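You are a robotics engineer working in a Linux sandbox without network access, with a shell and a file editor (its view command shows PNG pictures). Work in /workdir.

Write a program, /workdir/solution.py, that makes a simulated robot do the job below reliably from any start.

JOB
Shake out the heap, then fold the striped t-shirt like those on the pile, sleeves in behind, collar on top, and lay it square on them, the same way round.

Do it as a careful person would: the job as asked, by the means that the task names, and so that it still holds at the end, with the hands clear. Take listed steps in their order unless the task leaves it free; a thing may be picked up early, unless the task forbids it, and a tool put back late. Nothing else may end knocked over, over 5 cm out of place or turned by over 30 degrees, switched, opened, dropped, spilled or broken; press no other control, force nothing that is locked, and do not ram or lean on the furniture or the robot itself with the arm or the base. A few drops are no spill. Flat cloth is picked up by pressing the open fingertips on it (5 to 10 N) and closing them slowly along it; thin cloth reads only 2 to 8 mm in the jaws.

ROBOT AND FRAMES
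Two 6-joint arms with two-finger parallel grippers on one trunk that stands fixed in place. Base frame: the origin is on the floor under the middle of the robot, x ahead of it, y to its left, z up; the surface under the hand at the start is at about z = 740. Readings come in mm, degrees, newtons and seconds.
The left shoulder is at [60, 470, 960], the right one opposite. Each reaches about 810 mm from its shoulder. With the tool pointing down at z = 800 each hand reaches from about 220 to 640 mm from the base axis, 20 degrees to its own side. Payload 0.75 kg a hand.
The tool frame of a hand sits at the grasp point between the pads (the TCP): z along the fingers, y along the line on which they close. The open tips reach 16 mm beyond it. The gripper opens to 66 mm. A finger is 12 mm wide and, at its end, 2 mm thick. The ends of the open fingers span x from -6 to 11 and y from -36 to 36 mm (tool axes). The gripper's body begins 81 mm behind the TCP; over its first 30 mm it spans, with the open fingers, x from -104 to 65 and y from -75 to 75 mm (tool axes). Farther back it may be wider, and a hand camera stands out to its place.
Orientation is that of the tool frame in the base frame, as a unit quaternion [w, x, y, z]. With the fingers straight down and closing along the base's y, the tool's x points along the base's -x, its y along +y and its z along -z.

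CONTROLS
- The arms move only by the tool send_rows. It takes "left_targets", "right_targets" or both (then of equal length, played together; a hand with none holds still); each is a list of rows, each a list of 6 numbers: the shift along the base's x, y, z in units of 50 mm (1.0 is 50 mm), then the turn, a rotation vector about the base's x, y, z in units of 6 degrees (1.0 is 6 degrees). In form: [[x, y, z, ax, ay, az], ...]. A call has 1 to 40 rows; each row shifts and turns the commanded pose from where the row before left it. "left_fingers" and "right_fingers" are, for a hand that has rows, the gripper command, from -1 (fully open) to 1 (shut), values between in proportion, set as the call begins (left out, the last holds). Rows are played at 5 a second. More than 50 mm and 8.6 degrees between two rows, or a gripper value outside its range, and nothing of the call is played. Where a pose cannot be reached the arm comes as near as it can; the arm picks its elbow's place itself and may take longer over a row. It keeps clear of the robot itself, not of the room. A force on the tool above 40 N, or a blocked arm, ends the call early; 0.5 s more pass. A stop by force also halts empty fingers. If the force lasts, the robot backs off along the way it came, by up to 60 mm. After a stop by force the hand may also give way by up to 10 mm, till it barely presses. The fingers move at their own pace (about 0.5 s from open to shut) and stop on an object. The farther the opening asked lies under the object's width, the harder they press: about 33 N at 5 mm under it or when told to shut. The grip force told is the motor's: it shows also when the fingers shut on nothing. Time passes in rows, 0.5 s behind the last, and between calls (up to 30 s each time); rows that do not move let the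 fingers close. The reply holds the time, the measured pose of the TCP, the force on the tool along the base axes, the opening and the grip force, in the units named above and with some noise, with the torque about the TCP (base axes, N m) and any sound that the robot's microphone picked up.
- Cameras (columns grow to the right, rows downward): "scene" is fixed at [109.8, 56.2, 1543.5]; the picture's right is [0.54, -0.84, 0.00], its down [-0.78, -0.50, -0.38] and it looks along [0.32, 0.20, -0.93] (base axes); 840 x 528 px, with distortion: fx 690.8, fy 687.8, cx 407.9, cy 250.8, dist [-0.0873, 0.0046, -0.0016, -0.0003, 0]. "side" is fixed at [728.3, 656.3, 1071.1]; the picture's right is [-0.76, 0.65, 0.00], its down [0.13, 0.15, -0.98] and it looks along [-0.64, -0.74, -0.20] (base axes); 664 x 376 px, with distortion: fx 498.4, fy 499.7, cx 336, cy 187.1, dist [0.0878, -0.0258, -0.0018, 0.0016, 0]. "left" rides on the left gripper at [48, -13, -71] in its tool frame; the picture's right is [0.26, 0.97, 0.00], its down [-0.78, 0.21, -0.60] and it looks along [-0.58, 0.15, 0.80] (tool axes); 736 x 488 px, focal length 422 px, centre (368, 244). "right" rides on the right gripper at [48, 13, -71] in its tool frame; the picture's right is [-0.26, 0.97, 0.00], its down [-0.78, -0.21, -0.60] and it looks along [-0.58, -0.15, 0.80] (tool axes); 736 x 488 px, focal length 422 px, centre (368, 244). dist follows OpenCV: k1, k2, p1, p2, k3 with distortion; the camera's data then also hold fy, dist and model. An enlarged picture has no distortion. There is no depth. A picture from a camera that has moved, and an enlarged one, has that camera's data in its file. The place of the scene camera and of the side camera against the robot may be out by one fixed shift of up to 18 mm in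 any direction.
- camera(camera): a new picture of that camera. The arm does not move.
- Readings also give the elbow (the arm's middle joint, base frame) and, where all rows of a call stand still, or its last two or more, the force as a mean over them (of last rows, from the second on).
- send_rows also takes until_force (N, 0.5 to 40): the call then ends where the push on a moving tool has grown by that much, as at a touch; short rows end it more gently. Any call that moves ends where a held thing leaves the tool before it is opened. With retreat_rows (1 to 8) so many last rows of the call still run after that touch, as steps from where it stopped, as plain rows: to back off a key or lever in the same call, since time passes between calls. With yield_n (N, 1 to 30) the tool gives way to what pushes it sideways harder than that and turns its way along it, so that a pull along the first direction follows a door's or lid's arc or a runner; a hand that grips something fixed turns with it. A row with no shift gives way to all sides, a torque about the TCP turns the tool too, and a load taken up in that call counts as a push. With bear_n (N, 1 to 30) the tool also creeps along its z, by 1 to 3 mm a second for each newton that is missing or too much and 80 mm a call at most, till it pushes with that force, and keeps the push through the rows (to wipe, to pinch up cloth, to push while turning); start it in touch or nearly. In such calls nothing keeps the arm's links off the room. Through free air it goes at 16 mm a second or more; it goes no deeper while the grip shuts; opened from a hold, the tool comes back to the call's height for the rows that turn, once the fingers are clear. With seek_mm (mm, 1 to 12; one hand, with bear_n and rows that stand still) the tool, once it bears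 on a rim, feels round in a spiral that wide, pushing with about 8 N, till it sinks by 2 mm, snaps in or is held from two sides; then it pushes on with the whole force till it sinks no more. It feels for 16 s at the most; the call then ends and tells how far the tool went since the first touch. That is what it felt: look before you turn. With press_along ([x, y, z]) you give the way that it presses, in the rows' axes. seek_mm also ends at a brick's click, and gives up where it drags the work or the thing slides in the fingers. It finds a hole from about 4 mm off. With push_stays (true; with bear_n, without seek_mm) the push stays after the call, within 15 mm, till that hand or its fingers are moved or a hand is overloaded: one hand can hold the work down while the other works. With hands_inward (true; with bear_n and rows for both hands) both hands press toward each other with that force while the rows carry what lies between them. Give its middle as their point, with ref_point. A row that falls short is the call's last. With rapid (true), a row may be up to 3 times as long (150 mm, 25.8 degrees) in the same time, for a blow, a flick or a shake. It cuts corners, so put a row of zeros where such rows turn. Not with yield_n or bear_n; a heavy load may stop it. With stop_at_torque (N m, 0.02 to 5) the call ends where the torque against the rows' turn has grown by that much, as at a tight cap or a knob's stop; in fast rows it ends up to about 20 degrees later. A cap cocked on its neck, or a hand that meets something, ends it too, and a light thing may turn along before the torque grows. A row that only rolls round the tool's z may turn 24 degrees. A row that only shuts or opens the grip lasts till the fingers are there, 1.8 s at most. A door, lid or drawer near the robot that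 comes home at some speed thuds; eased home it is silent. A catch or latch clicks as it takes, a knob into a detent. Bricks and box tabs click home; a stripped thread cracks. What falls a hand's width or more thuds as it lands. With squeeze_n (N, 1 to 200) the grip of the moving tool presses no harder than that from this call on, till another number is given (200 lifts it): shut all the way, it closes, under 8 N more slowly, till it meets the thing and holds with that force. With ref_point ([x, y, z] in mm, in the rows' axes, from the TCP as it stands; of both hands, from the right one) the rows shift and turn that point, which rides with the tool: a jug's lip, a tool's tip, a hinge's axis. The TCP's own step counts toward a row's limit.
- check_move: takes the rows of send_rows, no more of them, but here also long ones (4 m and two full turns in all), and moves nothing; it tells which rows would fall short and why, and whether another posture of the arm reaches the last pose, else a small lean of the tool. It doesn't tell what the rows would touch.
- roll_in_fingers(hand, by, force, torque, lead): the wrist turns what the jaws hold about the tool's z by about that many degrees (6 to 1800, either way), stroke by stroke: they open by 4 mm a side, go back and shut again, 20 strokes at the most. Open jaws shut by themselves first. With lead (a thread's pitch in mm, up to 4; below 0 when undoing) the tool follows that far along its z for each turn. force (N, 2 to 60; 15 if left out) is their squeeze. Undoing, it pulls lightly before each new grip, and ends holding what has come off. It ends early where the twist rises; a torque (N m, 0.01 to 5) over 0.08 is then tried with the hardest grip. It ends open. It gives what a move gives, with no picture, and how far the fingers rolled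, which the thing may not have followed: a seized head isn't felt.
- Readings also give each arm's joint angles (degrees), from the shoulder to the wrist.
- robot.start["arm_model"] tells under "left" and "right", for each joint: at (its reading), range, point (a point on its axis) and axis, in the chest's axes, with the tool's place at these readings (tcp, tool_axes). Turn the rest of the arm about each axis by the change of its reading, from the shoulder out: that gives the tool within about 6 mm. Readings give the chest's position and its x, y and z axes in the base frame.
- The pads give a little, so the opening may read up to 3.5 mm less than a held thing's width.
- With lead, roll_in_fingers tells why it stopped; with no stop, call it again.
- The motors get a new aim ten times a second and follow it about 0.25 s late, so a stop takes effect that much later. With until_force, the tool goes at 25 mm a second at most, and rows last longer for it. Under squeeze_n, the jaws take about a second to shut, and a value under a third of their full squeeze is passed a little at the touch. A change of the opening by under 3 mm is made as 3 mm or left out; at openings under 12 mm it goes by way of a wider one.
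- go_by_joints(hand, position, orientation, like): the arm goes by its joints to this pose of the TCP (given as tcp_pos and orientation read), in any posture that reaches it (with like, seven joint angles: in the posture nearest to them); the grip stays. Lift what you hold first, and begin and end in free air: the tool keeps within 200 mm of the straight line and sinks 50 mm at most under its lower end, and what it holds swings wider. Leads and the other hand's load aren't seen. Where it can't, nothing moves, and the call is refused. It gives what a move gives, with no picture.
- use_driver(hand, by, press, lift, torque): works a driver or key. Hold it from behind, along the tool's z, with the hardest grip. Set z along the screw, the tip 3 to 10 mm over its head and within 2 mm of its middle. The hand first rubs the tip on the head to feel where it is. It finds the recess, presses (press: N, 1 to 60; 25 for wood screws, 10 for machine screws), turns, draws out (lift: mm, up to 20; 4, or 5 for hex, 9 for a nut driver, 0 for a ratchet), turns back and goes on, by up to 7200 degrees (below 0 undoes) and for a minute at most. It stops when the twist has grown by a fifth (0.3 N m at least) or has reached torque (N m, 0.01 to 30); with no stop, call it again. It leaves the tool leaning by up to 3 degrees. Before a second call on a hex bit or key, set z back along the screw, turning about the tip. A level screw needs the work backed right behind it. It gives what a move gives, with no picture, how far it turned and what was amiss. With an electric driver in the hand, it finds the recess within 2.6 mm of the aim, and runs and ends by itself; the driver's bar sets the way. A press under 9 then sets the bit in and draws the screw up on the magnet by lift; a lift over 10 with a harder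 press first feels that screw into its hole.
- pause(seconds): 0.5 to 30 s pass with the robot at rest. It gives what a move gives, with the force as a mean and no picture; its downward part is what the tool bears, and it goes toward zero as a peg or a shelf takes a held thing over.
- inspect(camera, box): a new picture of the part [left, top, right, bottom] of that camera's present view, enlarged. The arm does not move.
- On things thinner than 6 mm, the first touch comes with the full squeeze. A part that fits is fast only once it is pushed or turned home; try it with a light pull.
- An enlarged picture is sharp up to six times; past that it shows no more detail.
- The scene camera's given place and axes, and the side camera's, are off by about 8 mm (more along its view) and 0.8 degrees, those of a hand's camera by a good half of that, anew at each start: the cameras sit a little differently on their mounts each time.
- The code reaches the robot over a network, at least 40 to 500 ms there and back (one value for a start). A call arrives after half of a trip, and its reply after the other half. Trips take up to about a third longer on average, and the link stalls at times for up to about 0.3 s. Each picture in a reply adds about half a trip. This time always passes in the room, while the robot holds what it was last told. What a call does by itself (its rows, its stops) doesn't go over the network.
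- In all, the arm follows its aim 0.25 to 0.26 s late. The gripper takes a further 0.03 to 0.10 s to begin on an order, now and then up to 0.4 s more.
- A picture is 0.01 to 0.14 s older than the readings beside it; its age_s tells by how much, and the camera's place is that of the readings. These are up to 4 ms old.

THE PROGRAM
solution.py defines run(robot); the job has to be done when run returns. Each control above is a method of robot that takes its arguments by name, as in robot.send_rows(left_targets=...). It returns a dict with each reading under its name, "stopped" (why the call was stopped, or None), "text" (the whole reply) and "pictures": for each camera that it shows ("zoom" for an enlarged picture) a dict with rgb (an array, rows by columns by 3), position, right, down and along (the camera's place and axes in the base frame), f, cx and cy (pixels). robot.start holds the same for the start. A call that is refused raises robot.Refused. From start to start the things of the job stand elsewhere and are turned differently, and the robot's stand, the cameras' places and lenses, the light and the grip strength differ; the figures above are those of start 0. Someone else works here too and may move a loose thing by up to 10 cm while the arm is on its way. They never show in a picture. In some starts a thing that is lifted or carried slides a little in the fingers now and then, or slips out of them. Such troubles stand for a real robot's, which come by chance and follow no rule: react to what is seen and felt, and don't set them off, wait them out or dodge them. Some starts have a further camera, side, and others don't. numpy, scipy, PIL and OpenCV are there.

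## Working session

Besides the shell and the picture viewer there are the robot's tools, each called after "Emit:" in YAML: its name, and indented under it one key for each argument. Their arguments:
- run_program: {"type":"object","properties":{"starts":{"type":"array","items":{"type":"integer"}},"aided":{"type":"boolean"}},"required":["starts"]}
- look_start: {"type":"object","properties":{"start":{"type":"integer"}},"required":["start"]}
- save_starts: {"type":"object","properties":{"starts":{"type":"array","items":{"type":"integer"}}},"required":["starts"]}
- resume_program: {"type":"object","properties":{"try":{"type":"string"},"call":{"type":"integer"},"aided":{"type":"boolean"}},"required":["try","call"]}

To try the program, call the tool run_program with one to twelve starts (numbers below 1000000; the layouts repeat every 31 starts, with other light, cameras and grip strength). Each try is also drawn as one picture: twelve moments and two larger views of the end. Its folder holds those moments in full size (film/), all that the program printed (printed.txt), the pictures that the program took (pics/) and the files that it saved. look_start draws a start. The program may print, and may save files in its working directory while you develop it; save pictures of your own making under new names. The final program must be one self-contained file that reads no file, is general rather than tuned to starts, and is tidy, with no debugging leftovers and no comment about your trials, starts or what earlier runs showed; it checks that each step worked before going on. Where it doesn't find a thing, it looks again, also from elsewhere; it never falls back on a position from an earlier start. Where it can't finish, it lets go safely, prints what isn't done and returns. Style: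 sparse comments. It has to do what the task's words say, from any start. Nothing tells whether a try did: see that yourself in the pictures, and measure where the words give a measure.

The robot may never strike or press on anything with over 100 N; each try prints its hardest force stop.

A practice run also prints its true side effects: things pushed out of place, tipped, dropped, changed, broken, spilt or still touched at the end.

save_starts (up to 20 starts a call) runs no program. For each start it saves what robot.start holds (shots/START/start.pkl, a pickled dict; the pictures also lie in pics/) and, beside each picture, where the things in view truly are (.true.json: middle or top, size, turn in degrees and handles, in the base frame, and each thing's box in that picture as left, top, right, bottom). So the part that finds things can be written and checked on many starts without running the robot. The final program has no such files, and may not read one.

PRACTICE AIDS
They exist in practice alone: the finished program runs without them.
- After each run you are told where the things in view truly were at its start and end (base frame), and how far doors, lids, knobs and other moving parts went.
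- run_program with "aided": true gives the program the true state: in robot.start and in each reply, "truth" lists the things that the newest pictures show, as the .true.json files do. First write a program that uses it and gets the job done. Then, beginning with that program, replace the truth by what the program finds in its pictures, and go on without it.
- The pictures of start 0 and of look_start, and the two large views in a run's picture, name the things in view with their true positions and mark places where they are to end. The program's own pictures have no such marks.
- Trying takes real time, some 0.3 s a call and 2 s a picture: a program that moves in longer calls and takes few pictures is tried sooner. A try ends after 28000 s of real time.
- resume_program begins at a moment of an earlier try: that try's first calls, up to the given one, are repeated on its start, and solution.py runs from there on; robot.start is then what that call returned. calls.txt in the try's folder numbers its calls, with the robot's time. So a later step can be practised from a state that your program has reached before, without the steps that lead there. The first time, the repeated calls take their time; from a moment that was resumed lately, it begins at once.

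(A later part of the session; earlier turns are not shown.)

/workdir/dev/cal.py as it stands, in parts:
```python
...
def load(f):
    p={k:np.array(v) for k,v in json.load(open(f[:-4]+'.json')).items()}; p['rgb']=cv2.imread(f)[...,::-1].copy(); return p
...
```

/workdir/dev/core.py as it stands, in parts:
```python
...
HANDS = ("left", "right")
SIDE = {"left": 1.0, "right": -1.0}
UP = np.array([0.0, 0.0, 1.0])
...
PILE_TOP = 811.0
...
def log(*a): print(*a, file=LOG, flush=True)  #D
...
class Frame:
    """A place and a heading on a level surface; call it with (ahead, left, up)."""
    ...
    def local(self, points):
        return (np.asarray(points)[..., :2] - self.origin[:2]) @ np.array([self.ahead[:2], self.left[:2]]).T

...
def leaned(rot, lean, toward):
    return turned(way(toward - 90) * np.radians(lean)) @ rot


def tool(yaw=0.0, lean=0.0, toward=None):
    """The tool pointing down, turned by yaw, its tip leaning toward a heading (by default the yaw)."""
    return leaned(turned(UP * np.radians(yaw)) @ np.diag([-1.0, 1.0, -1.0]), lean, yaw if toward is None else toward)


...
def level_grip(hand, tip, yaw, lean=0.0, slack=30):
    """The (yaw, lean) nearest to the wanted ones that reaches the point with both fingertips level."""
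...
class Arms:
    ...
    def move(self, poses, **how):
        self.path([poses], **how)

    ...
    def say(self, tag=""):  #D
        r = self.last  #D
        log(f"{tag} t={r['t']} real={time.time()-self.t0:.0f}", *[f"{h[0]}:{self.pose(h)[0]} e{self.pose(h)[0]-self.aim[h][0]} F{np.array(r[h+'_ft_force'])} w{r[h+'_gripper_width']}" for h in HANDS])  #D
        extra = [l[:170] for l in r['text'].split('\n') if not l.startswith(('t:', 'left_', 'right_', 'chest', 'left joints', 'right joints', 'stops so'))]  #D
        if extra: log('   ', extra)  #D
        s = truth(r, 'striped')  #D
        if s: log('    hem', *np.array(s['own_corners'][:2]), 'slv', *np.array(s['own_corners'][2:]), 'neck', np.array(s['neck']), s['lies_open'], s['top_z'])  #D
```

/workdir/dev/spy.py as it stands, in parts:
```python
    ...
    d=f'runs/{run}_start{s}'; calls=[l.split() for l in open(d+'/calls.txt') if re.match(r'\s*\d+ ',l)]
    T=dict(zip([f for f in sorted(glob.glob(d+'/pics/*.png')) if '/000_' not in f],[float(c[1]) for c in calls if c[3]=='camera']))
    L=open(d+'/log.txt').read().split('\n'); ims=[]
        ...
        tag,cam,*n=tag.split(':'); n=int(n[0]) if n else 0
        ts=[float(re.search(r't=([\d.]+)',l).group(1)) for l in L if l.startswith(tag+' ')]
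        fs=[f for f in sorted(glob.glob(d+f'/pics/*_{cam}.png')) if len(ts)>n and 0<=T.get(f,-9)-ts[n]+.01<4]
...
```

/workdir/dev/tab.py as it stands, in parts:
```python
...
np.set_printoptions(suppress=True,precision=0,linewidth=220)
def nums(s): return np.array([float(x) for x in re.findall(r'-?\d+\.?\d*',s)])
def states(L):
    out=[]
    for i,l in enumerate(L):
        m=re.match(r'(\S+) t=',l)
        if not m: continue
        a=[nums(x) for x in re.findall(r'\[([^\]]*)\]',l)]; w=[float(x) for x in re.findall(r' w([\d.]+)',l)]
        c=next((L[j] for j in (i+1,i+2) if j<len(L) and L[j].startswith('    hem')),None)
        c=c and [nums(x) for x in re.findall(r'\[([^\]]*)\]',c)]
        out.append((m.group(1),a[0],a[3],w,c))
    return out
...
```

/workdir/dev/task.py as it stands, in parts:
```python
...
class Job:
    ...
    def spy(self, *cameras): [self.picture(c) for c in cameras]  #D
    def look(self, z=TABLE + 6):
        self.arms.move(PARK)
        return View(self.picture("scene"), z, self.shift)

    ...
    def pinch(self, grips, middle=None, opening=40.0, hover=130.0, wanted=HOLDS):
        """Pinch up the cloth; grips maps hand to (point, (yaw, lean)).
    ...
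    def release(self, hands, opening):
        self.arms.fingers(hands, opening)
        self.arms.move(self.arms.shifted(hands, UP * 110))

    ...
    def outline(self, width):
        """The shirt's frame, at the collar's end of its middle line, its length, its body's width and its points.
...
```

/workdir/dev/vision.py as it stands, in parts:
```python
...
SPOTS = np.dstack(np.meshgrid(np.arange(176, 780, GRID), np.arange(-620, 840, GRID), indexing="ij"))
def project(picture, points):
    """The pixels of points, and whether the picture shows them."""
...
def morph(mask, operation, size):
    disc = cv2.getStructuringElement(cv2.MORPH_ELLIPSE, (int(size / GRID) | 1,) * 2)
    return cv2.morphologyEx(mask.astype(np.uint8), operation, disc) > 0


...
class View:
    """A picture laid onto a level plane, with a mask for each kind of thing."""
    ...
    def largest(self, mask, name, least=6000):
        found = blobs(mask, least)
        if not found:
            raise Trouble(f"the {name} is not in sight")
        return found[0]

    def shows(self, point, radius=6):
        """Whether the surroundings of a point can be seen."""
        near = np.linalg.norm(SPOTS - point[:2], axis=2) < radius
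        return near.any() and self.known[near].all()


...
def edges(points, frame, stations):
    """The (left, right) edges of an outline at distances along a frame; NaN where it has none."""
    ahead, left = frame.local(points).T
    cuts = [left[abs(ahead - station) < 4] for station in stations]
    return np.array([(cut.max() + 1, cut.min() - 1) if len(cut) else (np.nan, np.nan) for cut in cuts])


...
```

View /workdir/view/m.jpg

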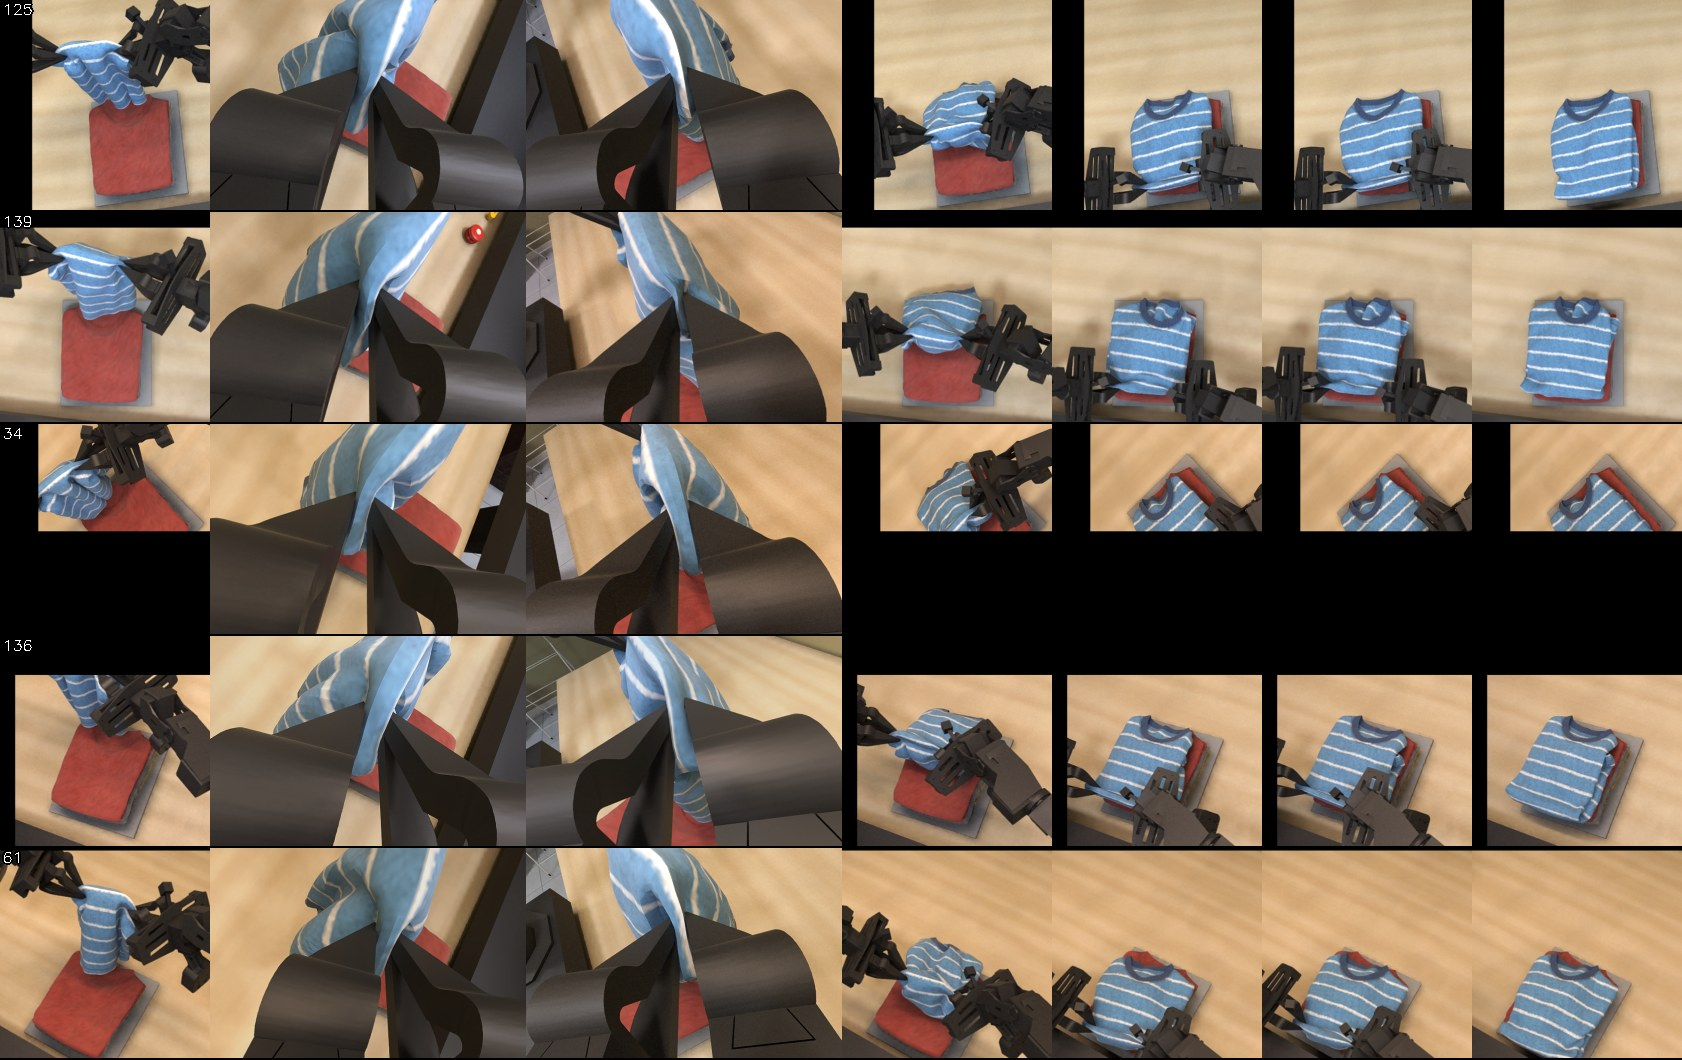

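```bash
cd /workdir; cat > dev/slv.py <<'EOF'
import sys,glob,re,numpy as np
sys.argv,runs=sys.argv[:1],sys.argv[1:]
exec(open('dev/tab.py').read().split('for run in')[0])
for run in runs:
  for d in sorted(glob.glob(f'runs/{run}_*')):
    try: L=open(d+'/log.txt').read().split('\n')
    except: continue
    S=[s for s in states(L) if s[4]]; sec=[i for i,s in enumerate(S) if s[0]=='second']; H=[s for s in S if s[0]=='half']
    if not sec or len(H)<2: continue
    c=S[sec[-1]][4]; hm=(c[0]+c[1])/2; u=(c[4]-hm)[:2]; u/=np.linalg.norm(u); n=np.array([-u[1],u[0]]); N=c[4]
    loc=lambda p:((p-N)[:2]@u,(p-N)[:2]@n,p[2]-740)
    sl=sorted((2,3),key=lambda k:-loc(c[k])[1]); hs=sorted((0,1),key=lambda k:-loc(c[k])[1])
    f=lambda p,s:'%4.0f %4.0f %2.0f'%(loc(p)[0],loc(p)[1]*s,loc(p)[2])
    P=[s for s in S[sec[-1]:] if s[0]=='shut']
    print('%-13s'%d[5:],'L',f(c[sl[0]],1),'>',f(H[0][4][sl[0]],1),'>%4.0f'%loc(H[-1][4][sl[0]])[1],'| R',f(c[sl[1]],-1),'>',f(H[-1][4][sl[1]],-1),'| hem %4.0f>%4.0f %4.0f>%4.0f'%(loc(c[hs[0]])[1],loc(H[-1][4][hs[0]])[1],-loc(c[hs[1]])[1],-loc(H[-1][4][hs[1]])[1]),'| w',*[p[3] for p in P[:2]])
EOF
python3 dev/slv.py 023 024 026 027
```

```text
023_start10   L -120  181  8 > -124   60  1 >  60 | R -121  149  1 > -103   58  7 | hem  147>  26  147>  64 | w [4.2, 4.8] [4.1, 1.9]
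023_start13   L -121  201 14 > -122   48  8 >  47 | R -121  160  7 > -107   39  5 | hem  157>   0  157>  32 | w [2.9, 4.1] [3.4, 2.0]
023_start17   L -114  207 15 > -109   44  3 >  44 | R  -69  131 25 > -106   76  5 | hem  145>  14  145>   4 | w [4.1, 4.9] [2.2, 2.0]
023_start2    L -112  167  1 >  -98   61  1 >  56 | R -118  160  1 >  -97   53  1 | hem  154>  18  154>  44 | w [4.2, 3.2] [2.9, 3.4]
023_start20   L -116  194 13 > -111   43  9 >  41 | R -107  139  8 > -120   38  9 | hem  151>  11  151>  13 | w [4.0, 6.1] [7.6, 3.0]
023_start21   L -104  159 12 > -115   54  8 >  55 | R -112  174  8 > -122   97  9 | hem  150>  10  150>  19 | w [3.8, 4.0] [1.4, 3.0]
023_start22   L -127  198  8 > -110   53  8 >  55 | R -101  180  1 >  -86   41  1 | hem  134>  28  134>  22 | w [4.0, 3.3] [5.7, 3.1]
023_start28   L  -97  198  2 > -101   83  1 >  82 | R -118  176  1 > -102   34  1 | hem  154>  23  154>  23 | w [4.0, 4.9] [5.6, 2.9]
023_start5    L -113  212 13 > -111   71 10 >  66 | R -107  122  1 > -118   51  1 | hem  141>   9  141>  15 | w [6.5, 7.0] [5.7, 4.6]
023_start6    L -108  188 12 > -103   67  5 >  67 | R -112  168  1 > -103   55  1 | hem  150>  35  150>  13 | w [4.4, 3.7] [2.2, 5.3]
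023_start8    L -127  190  1 > -108   75  1 >  75 | R -108  152  1 > -122   77  1 | hem  145>  12  145>   5 | w [2.4, 3.9] [7.6, 2.2]
023_start9    L -132  195  8 > -110   51  5 >  50 | R  -84  120 23 > -111   73  3 | hem  134>  24  134>  78 | w [4.1, 5.6] [5.6, 1.8]
024_start124  L -123  191 17 > -123   74  6 >  73 | R  -68  147  1 >  -96  -19  1 | hem  150>  35  150>  32 | w [2.9, 3.2] [5.4, 4.2]
024_start125  L -110  172  1 > -111   50  1 >  51 | R -106  137  1 > -100  107  1 | hem  156>   3  156>  33 | w [3.9, 5.7] [2.6, 2.3]
024_start128  L -128  176  8 > -124   40  6 >  43 | R -119  164  1 > -104  105  5 | hem  151>  11  151>  19 | w [4.2, 5.4] [6.6, 2.7]
024_start131  L -119  154  9 > -102   50  7 >  50 | R -122  146  1 > -124   54  1 | hem  131>  -9  131>  31 | w [2.8, 2.0] [6.0, 1.8]
024_start136  L -112  167 12 > -118   62  6 >  62 | R  -86  221 12 >  -86   83  1 | hem  145>  53  145>  18 | w [3.4, 5.2] [2.6, 3.1]
024_start138  L -125  143  4 > -124   41  7 >  41 | R  -85  208  3 >  -69   66  5 | hem  129>  -2  129>  30 | w [3.2, 1.8] [2.0, 2.4]
024_start139  L -111  215 11 > -113   79  5 >  78 | R  -92   82 30 > -136   78 15 | hem  144>   3  144>  43 | w [4.1, 0.0] [4.1, 3.1]
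024_start150  L -128  187 12 > -122   65  6 >  73 | R  -92  214 18 >  -93   96  9 | hem  144>  20  144>   3 | w [3.1, 0.0] [3.1, 0.0]
024_start18   L -106  192 12 > -116   53 11 >  53 | R -113  160  2 > -110   57  1 | hem  147>  19  147>  11 | w [4.1, 3.7] [6.7, 1.9]
024_start34   L -113  192  4 > -102   58  1 >  56 | R -112  166  2 > -107   95  1 | hem  157>   6  157>  43 | w [3.5, 2.2] [4.5, 3.8]
026_start104  L -125  192  9 > -106   51  4 >  53 | R -107  175  1 >  -82   49  1 | hem  155>  51  155>  16 | w [3.3, 2.2] [2.2, 3.3]
026_start125  L -116  186  8 > -119   58  1 >  59 | R -109  146  1 > -100   90  1 | hem  157>  34  157>  12 | w [4.2, 6.0] [3.6, 2.1]
026_start135  L -123  188  8 > -116   41  6 >  41 | R  -90  162  9 > -103   53  6 | hem  150>  -7  150>   6 | w [4.1, 4.8] [3.7, 2.0]
026_start136  L -121  194 14 > -125   53  8 >  46 | R -109  175  1 >  -91   85  1 | hem  156>  21  156>  30 | w [3.4, 3.9] [0.0, 2.1]
026_start138  L -136  186 11 > -100   25  6 >  25 | R  -61  165 17 >  -92   51  8 | hem  133>  37  133>  44 | w [4.2, 2.0] [2.8, 3.0]
026_start139  L -116  211 11 >  -88   53  4 >  51 | R  -52  172 16 >  -97   59  4 | hem  156>  30  156>  74 | w [4.4, 2.4] [2.4, 1.7]
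026_start150  L -129  193  9 >  -91   63  6 >  63 | R  -60  113 17 > -131   86  5 | hem  142> -15  142>  20 | w [4.6, 0.0] [4.6, 2.4]
026_start23   L -113  203  4 > -103   69  1 >  67 | R  -70  155 48 > -107   51 13 | hem  146>  23  146>  24 | w [3.7, 1.8] [3.2, 2.3]
026_start29   L -128  180  8 > -104   81  8 >  81 | R  -94  170  1 > -101   30  1 | hem  150>  39  150>  32 | w [3.0, 3.0] [3.7, 5.2]
026_start33   L -119  187  1 >  -97   51  1 >  51 | R -102  141  1 >  -89   75  2 | hem  160>  44  160>  45 | w [3.1, 5.5] [5.1, 2.0]
026_start34   L  -93  178  1 >  -99   69  1 >  69 | R -130  167  5 > -122   60  6 | hem  149>  47  149>  24 | w [3.8, 2.9] [5.4, 2.9]
027_start125  L -121  197  1 >  -94   87  1 >  85 | R -110  140  1 > -109   89  5 | hem  156>  -4  156>   2 | w [3.1, 5.7] [6.8, 3.9]
027_start136  L -128  179 16 > -115   27  6 >  27 | R -108  168  1 >  -96   88  1 | hem  151>  47  151>  28 | w [3.1, 4.4] [3.4, 2.1]
027_start138  L -136  181  8 > -117   48  6 >  48 | R -128  156  1 >  -93   44  1 | hem  145>   2  145> -16 | w [4.0, 3.0] [4.0, 2.6]
027_start139  L -111  213 10 >  -94   66  6 >  64 | R  -55   92 34 > -107   44  4 | hem  141>  22  141>  33 | w [2.7, 2.0] [3.4, 2.4]
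027_start143  L -102  161  5 > -108   55  6 >  56 | R -118  166  7 > -100   54  5 | hem  135>  18  135>  61 | w [3.0, 1.9] [3.2, 1.9]
027_start150  L -126  184  9 > -115   46  7 >  47 | R  -91  159  1 >  -89   34  2 | hem  148> -12  148>   5 | w [3.7, 0.0] [3.7, 2.3]
027_start23   L -116  200  1 >  -99   59  1 >  59 | R -119  168  1 > -117   66  2 | hem  153>  15  153>  57 | w [3.9, 2.3] [6.9, 2.5]
027_start33   L -122  186  1 >  -85   58  1 >  55 | R -112  164  1 >  -99   80  1 | hem  157>  50  157>  27 | w [4.3, 2.0] [5.5, 4.7]
027_start34   L -134  181  4 > -118   89  1 >  85 | R  -67  200  7 > -101   73  1 | hem  141>   7  141>  26 | w [3.5, 6.7] [2.6, 4.2]
027_start47   L -128  183 14 > -116   57  8 >  57 | R  -94  172  5 >  -92   32  7 | hem  149>   5  149>  23 | w [4.5, 3.0] [5.7, 3.0]
027_start58   L -125  202 13 > -119   78  4 >  79 | R -100  139  1 > -113   87  2 | hem  137>   3  137> -18 | w [2.1, 2.5] [3.9, 4.2]
027_start61   L -120  169  7 > -119   32  5 >  32 | R -105  170  7 >  -96   38  8 | hem  144>  29  144>  -6 | w [4.2, 3.1] [2.5, 1.7]
```

```bash
cd /workdir
grep -n "^second\|outline\|shift" runs/027_start125/log.txt | cut -c1-200; sed -n 55,75p runs/027_start125/calls.txt | cut -c1-120; ls runs/027_start125/pics | grep side; cat runs/027_start125/pics/000_side.json
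```

```text
23:  shift [-10.   8.]
31:  outline (646,2 @0.3) hem 218.0 last 616.0 [159. 163. 160. 210. 159.] [-161. -159. -162. -186. -171.]
32:second t=85.8 real=850 l:[ 329.  558. 1075.] e[-1. -2. -5.] F[-7. -4. -8.] w35.1 r:[ 326. -559. 1081.] e[-4.  1.  1.] F[-9.  3. -9.] w35.4
54:  outline (646,-2 @-0.8) hem 224.0 last 614.0 [72. 79. 83. 90. 85.] [ -76.  -79.  -75. -112.  -83.]
71:  outline (646,-2 @-0.8) hem 224.0 last 614.0 [72. 79. 83. 90. 85.] [ -76.  -79.  -75. -112.  -83.]
79:  outline (646,-2 @-0.8) hem 224.0 last 614.0 [72. 79. 83. 90. 85.] [ -76.  -79.  -75. -112.  -83.]
55 135.1 s camera
56 136.9 s send_rows
57 141.3 s send_rows
58 145.4 s send_rows
59 149.4 s send_rows
60 150.4 s go_by_joints
61 151.9 s send_rows
62 152.2 s camera
63 154.0 s send_rows
64 158.2 s send_rows
65 163.1 s send_rows
66 167.1 s send_rows
67 168.1 s go_by_joints
68 169.6 s send_rows
69 169.9 s camera
70 171.9 s send_rows
71 176.0 s send_rows
72 179.8 s send_rows
73 181.0 s send_rows
74 182.9 s send_rows
75 183.9 s send_rows
000_side.json
000_side.png
156_side.json
156_side.png
{"position": [727.1, 449.6, 1056.3], "right": [-0.7693, 0.6389, 0.0], "down": [0.1177, 0.1417, -0.9829], "along": [-0.628, -0.7561, -0.1842], "f": 498.4, "cx": 336.0, "cy": 187.1, "fy": 499.7, "dist": [0.0878, -0.0258, -0.0018, 0.0016, 0], "model": "radial", "age_s": 0.021}
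```

```bash
cd /workdir; head -36 runs/027_start125/calls.txt | tr '\n' ';' | cut -c1-1200; echo; sed -n 36,48p runs/027_start125/calls.txt | tr '\n' ';'
cat > dev/e14.py <<'EOF'

COURSE = {
    'left': [(60, 70, 0), (185, 175, 0), (140, 150, 1), (55, 45, 1), (8, 18, 1)],
    'right': [(60, 70, 0), (165, 150, 0), (125, 130, 1), (55, 45, 1), (8, 18, 1)],
}


def fold(job, hand, course):
    arms, shirt, side, other = job.arms, job.shirt, SIDE[hand], HANDS[hand == "left"]
    spots = {hand: shirt(min(-41, 602 - shirt.origin[0]), 82 * side), other: shirt(max(-381, 264 - shirt.origin[0]), 80 * side)}
    grips = {h: level_grip(h, spots[h], shirt.angle) for h in HANDS}
    job.pinch({h: (spots[h], grips[h]) for h in HANDS}, shirt(-210, 80 * side), opening=34)
    rots = [{h: tool(*grips[h]) for h in HANDS}, {h: leaned(tool(grips[h][0], min(grips[h][1], 0)), 22, shirt.angle - 90 * side) for h in HANDS}]
    for k, (inward, up, r) in enumerate(course):
        arms.move({h: (np.minimum(spots[h] - shirt.left * side * inward + UP * up, (610 - up / 5, np.inf, np.inf)), rots[r][h]) for h in HANDS}, step=30)
        arms.say(f'{hand}{k}')
        if k: job.spy('side')
    job.release(HANDS, 22)
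    job.look(); arms.say('half')


def run(robot):
    job = Job(robot)
    job.shift = np.array([-10.0, 8.0])
    job.shirt = job.outline(318)[0]; job.arms.say('second')
    for hand in HANDS:
        fold(job, hand, COURSE[hand])
    job.outline(176); job.arms.say('strip')
EOF
cat dev/core.py dev/vision.py dev/task.py dev/e14.py > solution.py
```

```text
1 2.9 s send_rows;2 3.2 s camera;3 6.3 s send_rows;4 9.9 s send_rows;5 14.9 s send_rows;6 18.6 s send_rows;7 19.6 s go_by_joints;8 22.2 s send_rows;9 22.4 s camera;10 23.6 s send_rows;11 23.9 s camera;12 28.3 s send_rows;13 28.6 s camera;14 29.0 s camera;15 31.2 s send_rows;16 37.0 s send_rows;17 40.3 s send_rows;18 43.5 s send_rows;19 47.5 s send_rows;20 48.8 s send_rows;21 50.2 s send_rows;22 53.4 s send_rows;23 53.6 s camera;24 57.4 s send_rows;25 57.6 s camera;26 58.1 s camera;27 59.9 s send_rows;28 65.6 s send_rows;29 69.4 s send_rows;30 71.5 s send_rows;31 73.5 s send_rows;32 74.7 s send_rows;33 80.2 s send_rows;34 81.3 s send_rows;35 82.7 s send_rows;36 85.8 s send_rows;

36 85.8 s send_rows;37 86.1 s camera;38 92.2 s send_rows;39 98.0 s send_rows;40 102.4 s send_rows;41 104.0 s send_rows;42 105.3 s send_rows;43 109.3 s send_rows;44 109.6 s camera;45 115.0 s send_rows;46 120.7 s send_rows;47 125.1 s send_rows;48 126.2 s send_rows;
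```

Emit:
resume_program:
  try: "027_start125"
  call: 36
  aided: true

```text
start 125: the program ran to its end; ended at 151 s after 34 calls; force stops 0; side effects: tee board was pushed out of place; picture: runs/028_start125/film.png
truly, at the start (base frame, mm): striped t-shirt middle [457.0, -31.0, 772.0], its own corners (two of the hem, then the upper outer ends) [[379.0, -47.0, 741.0], [450.0, -29.0, 741.0], [519.0, -122.0, 741.0], [392.0, 37.0, 741.0]], the middle of its top edge [543.0, -43.0, 745.0], 20% lying open; folded red t-shirt middle [328.0, 321.0, 801.0], turned -112.0 degrees; folded grey t-shirt middle [328.0, 316.0, 780.0], turned -111.0 degrees; folded yellow t-shirt middle [331.0, 320.0, 759.0], turned -113.0 degrees; t-shirt board middle [331.0, 319.0, 744.0], turned -112.0 degrees; yo-yo middle [240.0, -420.0, 755.0], turned 90.0 degrees
truly, at the end (base frame, mm): striped t-shirt middle [431.0, 1.0, 752.0], its own corners (two of the hem, then the upper outer ends) [[214.0, 11.0, 742.0], [218.0, -16.0, 746.0], [519.0, -41.0, 741.0], [503.0, 25.0, 741.0]], the middle of its top edge [622.0, 4.0, 751.0], 44% lying open; green shorts middle [423.0, -519.0, 768.0], its own corners (two of the hem, then the upper outer ends) [[377.0, -502.0, 741.0], [404.0, -611.0, 741.0], [454.0, -572.0, 743.0], [471.0, -535.0, 741.0]], the middle of its top edge [543.0, -530.0, 756.0], 25% lying open; folded red t-shirt middle [338.0, 381.0, 801.0], turned -95.0 degrees; whistle middle [213.0, -541.0, 749.0], turned -98.0 degrees; folded grey t-shirt middle [341.0, 373.0, 780.0], turned -95.0 degrees; yo-yo middle [240.0, -420.0, 755.0], turned 90.0 degrees; folded yellow t-shirt middle [341.0, 381.0, 759.0], turned -96.0 degrees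; t-shirt board middle [341.0, 382.0, 744.0], turned -95.0 degrees
```

```bash
cd /workdir; python3 dev/slv.py 028; grep -A1 "^left[0-9]\|^right[0-9]" runs/028_start125/log.txt | sed 's/F\[[^]]*\]//g; s/t=[0-9.]* //' | grep -v "^--" | paste - - | cut -c1-260; grep outline runs/028_start125/log.txt; C="(440,0,790)" R=620 H=300 python3 dev/spy.py 028 125 left1:side,left2:side,left3:side,half:scene; cp view/m.jpg view/a.jpg;  C="(440,0,790)" R=620 H=300 python3 dev/spy.py 028 125 right1:side,right2:side,right3:side,strip:scene; python3 -c "
import cv2,numpy as np; cv2.imwrite('view/m.jpg',np.vstack([cv2.imread('view/a.jpg'),cv2.imread('view/m.jpg')]))"
```

```text
028_start125  L -121  197  1 > -126   35  1 >  37 | R -110  140  1 > -119   29  1 | hem  156>  19  156>   7 | w [4.4, 2.3] [5.7, 2.1]
left0 real=94 l:[594.  30. 802.] e[-2.  6. -8.]  w3.9 r:[265.  13. 791.] e[  0.  -6. -19.]  w2.3	    hem [210.  48. 749.] [ 216. -161.  742.] slv [ 524. -152.  741.] [543. 141. 741.] neck [638. -10. 742.] 0.71 812.0
left1 real=113 l:[572. -93. 876.] e[ -3.   8. -39.]  w3.9 r:[ 270. -106.  906.] e[ 4. -0. -9.]  w2.3	    hem [ 207. -107.  848.] [ 215. -163.  742.] slv [ 521. -152.  741.] [536. -43. 744.] neck [613. -81. 807.] 0.3 919.0
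left2 real=139 l:[576. -52. 856.] e[ -4.   4. -34.]  w3.9 r:[268. -64. 891.] e[ 2. -4.  1.]  w2.3	    hem [204. -70. 837.] [ 214. -163.  742.] slv [ 520. -153.  742.] [513.  -6. 741.] neck [608. -34. 772.] 0.39 907.0
left3 real=166 l:[598.  30. 779.] e[-3.  1. -6.]  w3.9 r:[268.  19. 787.] e[ 3. -5.  2.]  w2.3	    hem [213.   6. 742.] [ 214. -163.  742.] slv [ 520. -153.  742.] [509.  14. 741.] neck [612.   5. 745.] 0.58 802.0
left4 real=186 l:[599.  77. 751.] e[-2.  1. -7.]  w3.9 r:[268.  66. 754.] e[ 3. -6. -4.]  w2.3	    hem [217.  16. 743.] [ 215. -160.  742.] slv [ 520. -152.  741.] [513.  23. 741.] neck [632.  -3. 743.] 0.67 770.0
right0 real=311 l:[264. -11. 789.] e[ -2.  10. -21.]  w2.3 r:[596. -24. 805.] e[ 0. -4. -5.]  w2.1	    hem [218.  19. 742.] [209. -51. 742.] slv [ 512. -135.  747.] [512.  23. 741.] neck [633. -10. 742.] 0.47 803.0
right1 real=325 l:[264.  86. 878.] e[ -1.   1. -12.]  w2.3 r:[580.  77. 864.] e[  0.  -8. -26.]  w2.1	    hem [215.  18. 742.] [210.  74. 816.] slv [526. -32. 747.] [504.  24. 742.] neck [623.  44. 789.] 0.27 887.0
right2 real=341 l:[264.  50. 869.] e[-1.  6. -1.]  w2.3 r:[583.  42. 846.] e[ -1.  -3. -24.]  w1.8	    hem [214.  16. 742.] [208.  46. 809.] slv [523. -35. 741.] [501.  26. 741.] neck [620.  52. 762.] 0.26 886.0
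right3 real=362 l:[265. -19. 785.] e[-1.  6. -0.]  w2.3 r:[600. -25. 784.] e[-1. -0. -1.]  w1.8	    hem [214.  16. 742.] [215.  -4. 742.] slv [519. -39. 741.] [502.  26. 741.] neck [620.  28. 747.] 0.37 799.0
right4 real=382 l:[266. -66. 755.] e[ 0.  6. -3.]  w2.3 r:[602. -72. 754.] e[-1.  0. -4.]  w1.8	    hem [214.  11. 742.] [218. -17. 746.] slv [519. -41. 741.] [503.  25. 741.] neck [622.   5. 749.] 0.43 774.0
  outline (646,2 @0.4) hem 218.0 last 616.0 [159. 163. 160. 210. 159.] [-161. -159. -162. -187. -171.]
  outline (634,14 @2.7) hem 216.0 last 606.0 [76. 75. 79. 79. 81.] [-75. -75. -74. -75. -87.]
```

View /workdir/view/m.jpg

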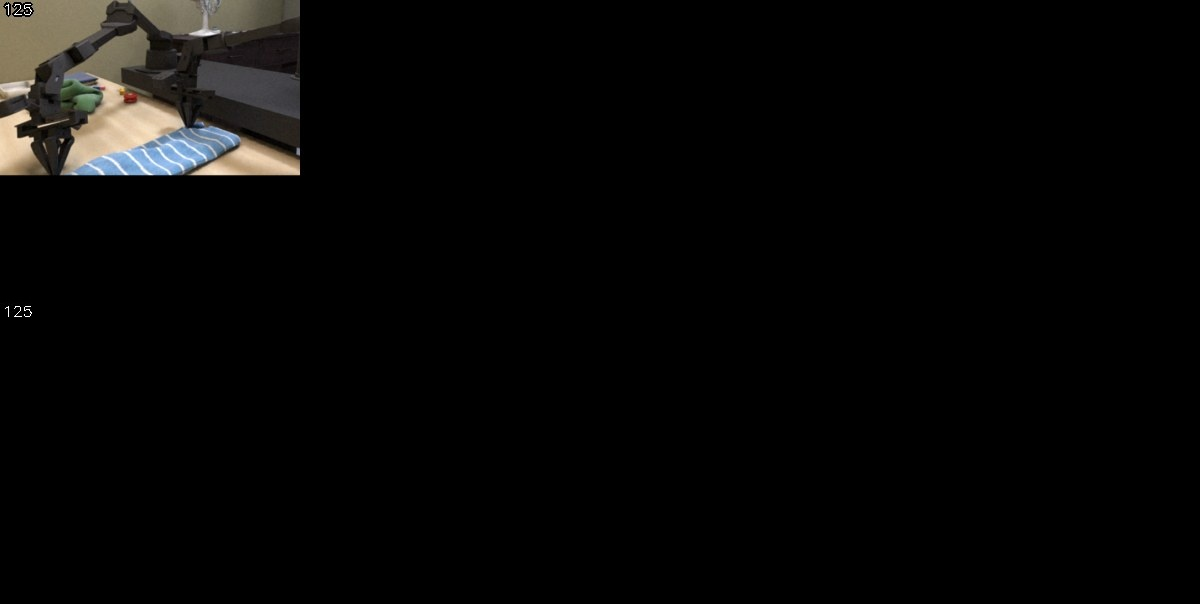

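```bash
cd /workdir; ls runs/028_start125/pics | grep png | tr '\n' ' '; python3 - <<'EOF'
import cv2,glob,numpy as np
fs=sorted(glob.glob('runs/028_start125/pics/*_scene.png'))[-3:]; ss=sorted(glob.glob('runs/028_start125/pics/*_side.png'))[-8:]
a=np.hstack([cv2.resize(cv2.imread(f),(530,333),interpolation=cv2.INTER_AREA) for f in fs])
b=np.hstack([cv2.resize(cv2.imread(f),(530,300),interpolation=cv2.INTER_AREA) for f in (ss[0],ss[4],ss[5])])
cv2.imwrite('view/m.jpg',np.vstack([a,b]))
EOF
```

```text
051_scene.png 058_side.png 061_side.png 063_side.png 065_side.png 070_scene.png 076_side.png 078_side.png 081_side.png 083_side.png 088_scene.png 090_scene.png 
```

View /workdir/view/m.jpg

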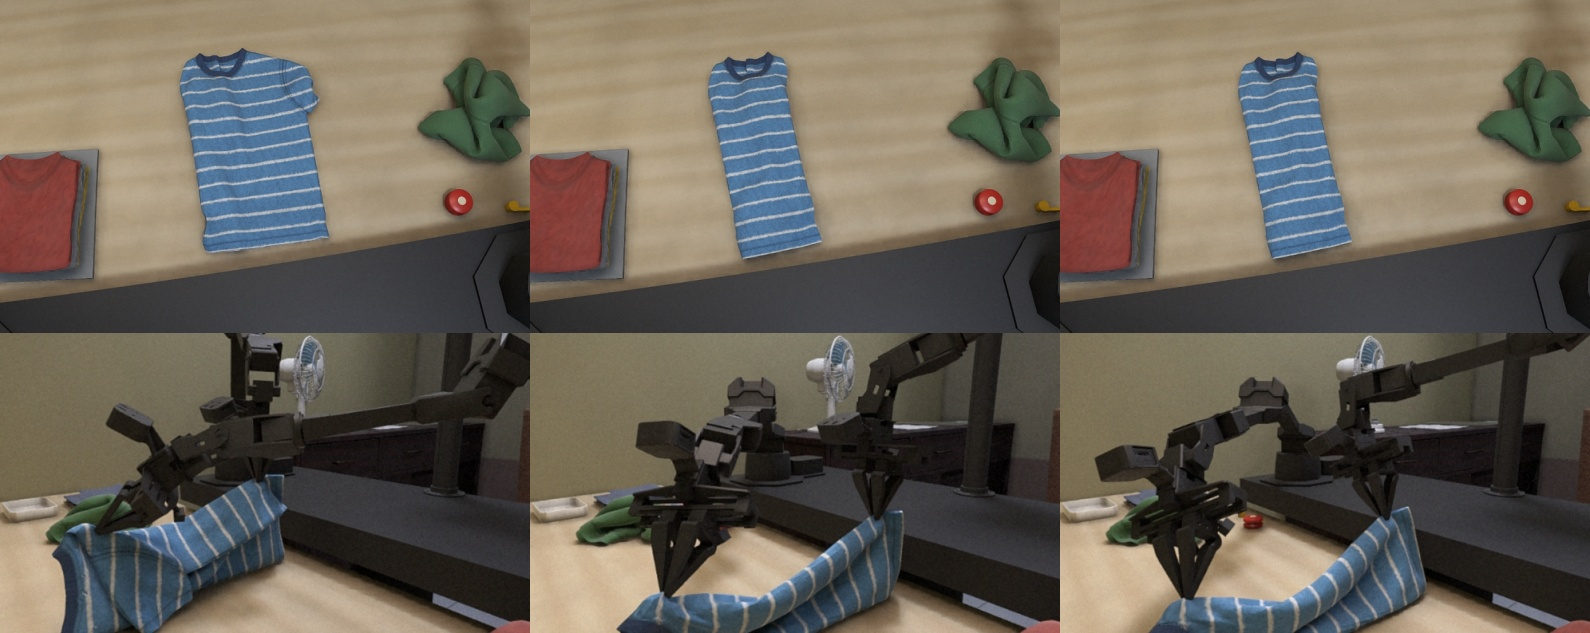

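```bash
cd /workdir; cat > dev/lie.py <<'EOF'
import sys,glob,json,cv2,numpy as np,os,re
W=os.getcwd(); os.chdir('/tmp'); exec(open(W+'/dev/core.py').read()+open(W+'/dev/vision.py').read()); os.chdir(W)
runs=sys.argv[1].split(','); tag=sys.argv[2]; tiles=[]
def nums(s): return np.array([float(x) for x in re.findall(r'-?\d+\.?\d*',s)])
for run in runs:
  for d in sorted(glob.glob(f'runs/{run}_*')):
    calls=[l.split() for l in open(d+'/calls.txt') if re.match(r'\s*\d+ ',l)]
    T=dict(zip([f for f in sorted(glob.glob(d+'/pics/*.png')) if '/000_' not in f],[float(c[1]) for c in calls if c[3]=='camera']))
    L=open(d+'/log.txt').read().split('\n'); ks=[i for i,l in enumerate(L) if l.startswith(tag+' ')]
    for k in ks[:1 if run=='026' else 3]:
        t=float(re.search(r't=([\d.]+)',L[k]).group(1)); f=[f for f in sorted(glob.glob(d+'/pics/*_scene.png')) if 0<=T.get(f,-9)-t+.01<3]
        if not f: continue
        f=f[0]; p={k_:np.array(v) for k_,v in json.load(open(f[:-4]+'.json')).items()}; p['rgb']=cv2.imread(f)[...,::-1]
        shift=nums([l for l in L if l.startswith('  shift')][-1]); pl=[l for l in L[:k] if l.startswith('  pile')][-1]
        pile=nums(re.search(r'\(([^)]*@[^)]*)\)',pl).group(1)); pile=Frame(pile,pile[2],PILE_TOP)
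        c=[nums(x) for x in re.findall(r'\[([^\]]*)\]',next(l for l in L[k:] if l.startswith('    hem')))]
        tr=re.search(r'\(\[(.*)\], (.*)\)',pl); tp=Frame(nums(tr.group(1)),float(tr.group(2))) if tr else pile
        v=View(p,PILE_TOP+18,shift); m=v.largest(v.shirt,'s',3000); pts=SPOTS[m]
        st=np.arange(30,90,8); sides=edges(pts,pile,st)
        seen=np.array([[v.shows(pile(x,y),5) if y==y else False for y in both+(10,-10)] for x,both in zip(st,sides)])
        S=np.where(seen,sides,np.nan)
        navy=morph(m&(v.light<-0.55)&(v.tint[...,0]<0.42)&(v.tint[...,1]>0.6),cv2.MORPH_OPEN,5); 
        loc=pile.local(SPOTS[navy]); loc=loc[loc[:,0]>20]
        cl=np.percentile(loc[:,1],[2,98]) if len(loc)>30 else np.array([np.nan]*2)
        print('%-13s'%d[5:],'L %4.0f R %4.0f'%(np.nanpercentile(S[:,0],75),np.nanpercentile(S[:,1],25)),seen.sum(0),'collar %4.0f w%4.0f n%4d'%(cl.mean(),cl[1]-cl[0],len(loc)),'end %4.0f'%pile.local(pts)[:,0].max(),'| true neck',tp.local(c[4]),'hem',tp.local(c[0])[1].round(),tp.local(c[1])[1].round())
        A,B=np.meshgrid(np.arange(150,-140,-1.5),np.arange(140,-140,-1.5),indexing='ij'); X=pile.origin+A[...,None]*pile.ahead+B[...,None]*pile.left
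        u,w,_=project(p,np.dstack([X[...,:2]-shift,X[...,0]*0+829])); im=cv2.remap(cv2.imread(f),u.astype('f4'),w.astype('f4'),cv2.INTER_LINEAR)
        im=np.clip(im*(215/max(1,np.percentile(im,97))),0,255).astype('u1')
        g=(((X[...,1]+620)/2).astype('f4'),((X[...,0]-176)/2).astype('f4')); nv=cv2.remap(navy.astype('u1'),*g,cv2.INTER_NEAREST)
        cv2.drawContours(im,cv2.findContours(nv,cv2.RETR_LIST,cv2.CHAIN_APPROX_NONE)[0],-1,(0,255,255),1)
        cv2.rectangle(im,(30,24),(156,176),(0,255,0),1); cv2.putText(im,d[5:].replace('_start',' '),(2,12),0,0.45,(0,0,0),1); tiles.append(im)
while len(tiles)%8: tiles.append(tiles[0]*0)
cv2.imwrite('view/m.jpg',np.vstack([np.hstack(tiles[i:i+8]) for i in range(0,len(tiles),8)]),[cv2.IMWRITE_JPEG_QUALITY,90])
EOF
python3 -W ignore dev/lie.py 026,027 placed
```

```text
026_start104  L   97 R -102 [8 8] collar    5 w 100 n 777 end  110 | true neck [100.   2.] hem 7.0 -36.0
026_start125  L  104 R  -91 [8 8] collar   35 w 100 n 636 end  116 | true neck [102.  37.] hem 17.0 -54.0
026_start135  L   81 R -115 [8 8] collar   -4 w 102 n 716 end  119 | true neck [115.  -1.] hem 2.0 -54.0
026_start138  L   99 R -105 [8 6] collar  -12 w 139 n 610 end  125 | true neck [123.   6.] hem 33.0 -94.0
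026_start139  L   94 R  -91 [8 8] collar   -3 w  92 n 710 end  109 | true neck [102. -10.] hem -0.0 -70.0
026_start150  L  102 R  -94 [8 8] collar  -20 w 110 n 639 end  106 | true neck [ 99. -20.] hem 17.0 -20.0
026_start23   L  104 R  -83 [8 8] collar  -14 w 100 n 642 end  106 | true neck [101. -13.] hem 2.0 -90.0
026_start29   L   76 R  -97 [2 8] collar    1 w  85 n 645 end  120 | true neck [98. -7.] hem 4.0 -35.0
026_start33   L  108 R  -98 [4 8] collar   21 w  99 n 885 end  115 | true neck [99. 24.] hem 65.0 -78.0
027_start125  L  101 R  -75 [8 8] collar   23 w 100 n 632 end  111 | true neck [96. 18.] hem 4.0 -4.0
027_start125  L  104 R  -77 [8 8] collar   20 w 104 n 713 end  113 | true neck [101.  17.] hem -7.0 -34.0
027_start136  L   93 R  -72 [8 8] collar   -5 w 129 n 599 end  107 | true neck [96.  5.] hem 21.0 -61.0
027_start136  L   96 R  -89 [8 8] collar   -9 w 133 n 682 end  105 | true neck [93.  1.] hem 26.0 -73.0
027_start139  L   90 R  -92 [8 6] collar  -15 w  92 n 746 end  115 | true neck [108. -10.] hem 17.0 -69.0
027_start139  L   96 R -101 [8 7] collar   -9 w 100 n 798 end  119 | true neck [111.  -8.] hem 21.0 -75.0
027_start34   L   81 R  -67 [1 8] collar    6 w  89 n 591 end  113 | true neck [80.  8.] hem 0.0 -54.0
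027_start34   L   87 R  -71 [1 8] collar    7 w  90 n 550 end  112 | true neck [75.  2.] hem -3.0 -49.0
027_start61   L   96 R  -94 [8 8] collar   21 w 100 n 591 end  105 | true neck [71. 27.] hem 29.0 -22.0
027_start61   L   91 R -103 [8 8] collar   13 w 102 n 589 end  106 | true neck [79. 13.] hem 26.0 -22.0
```

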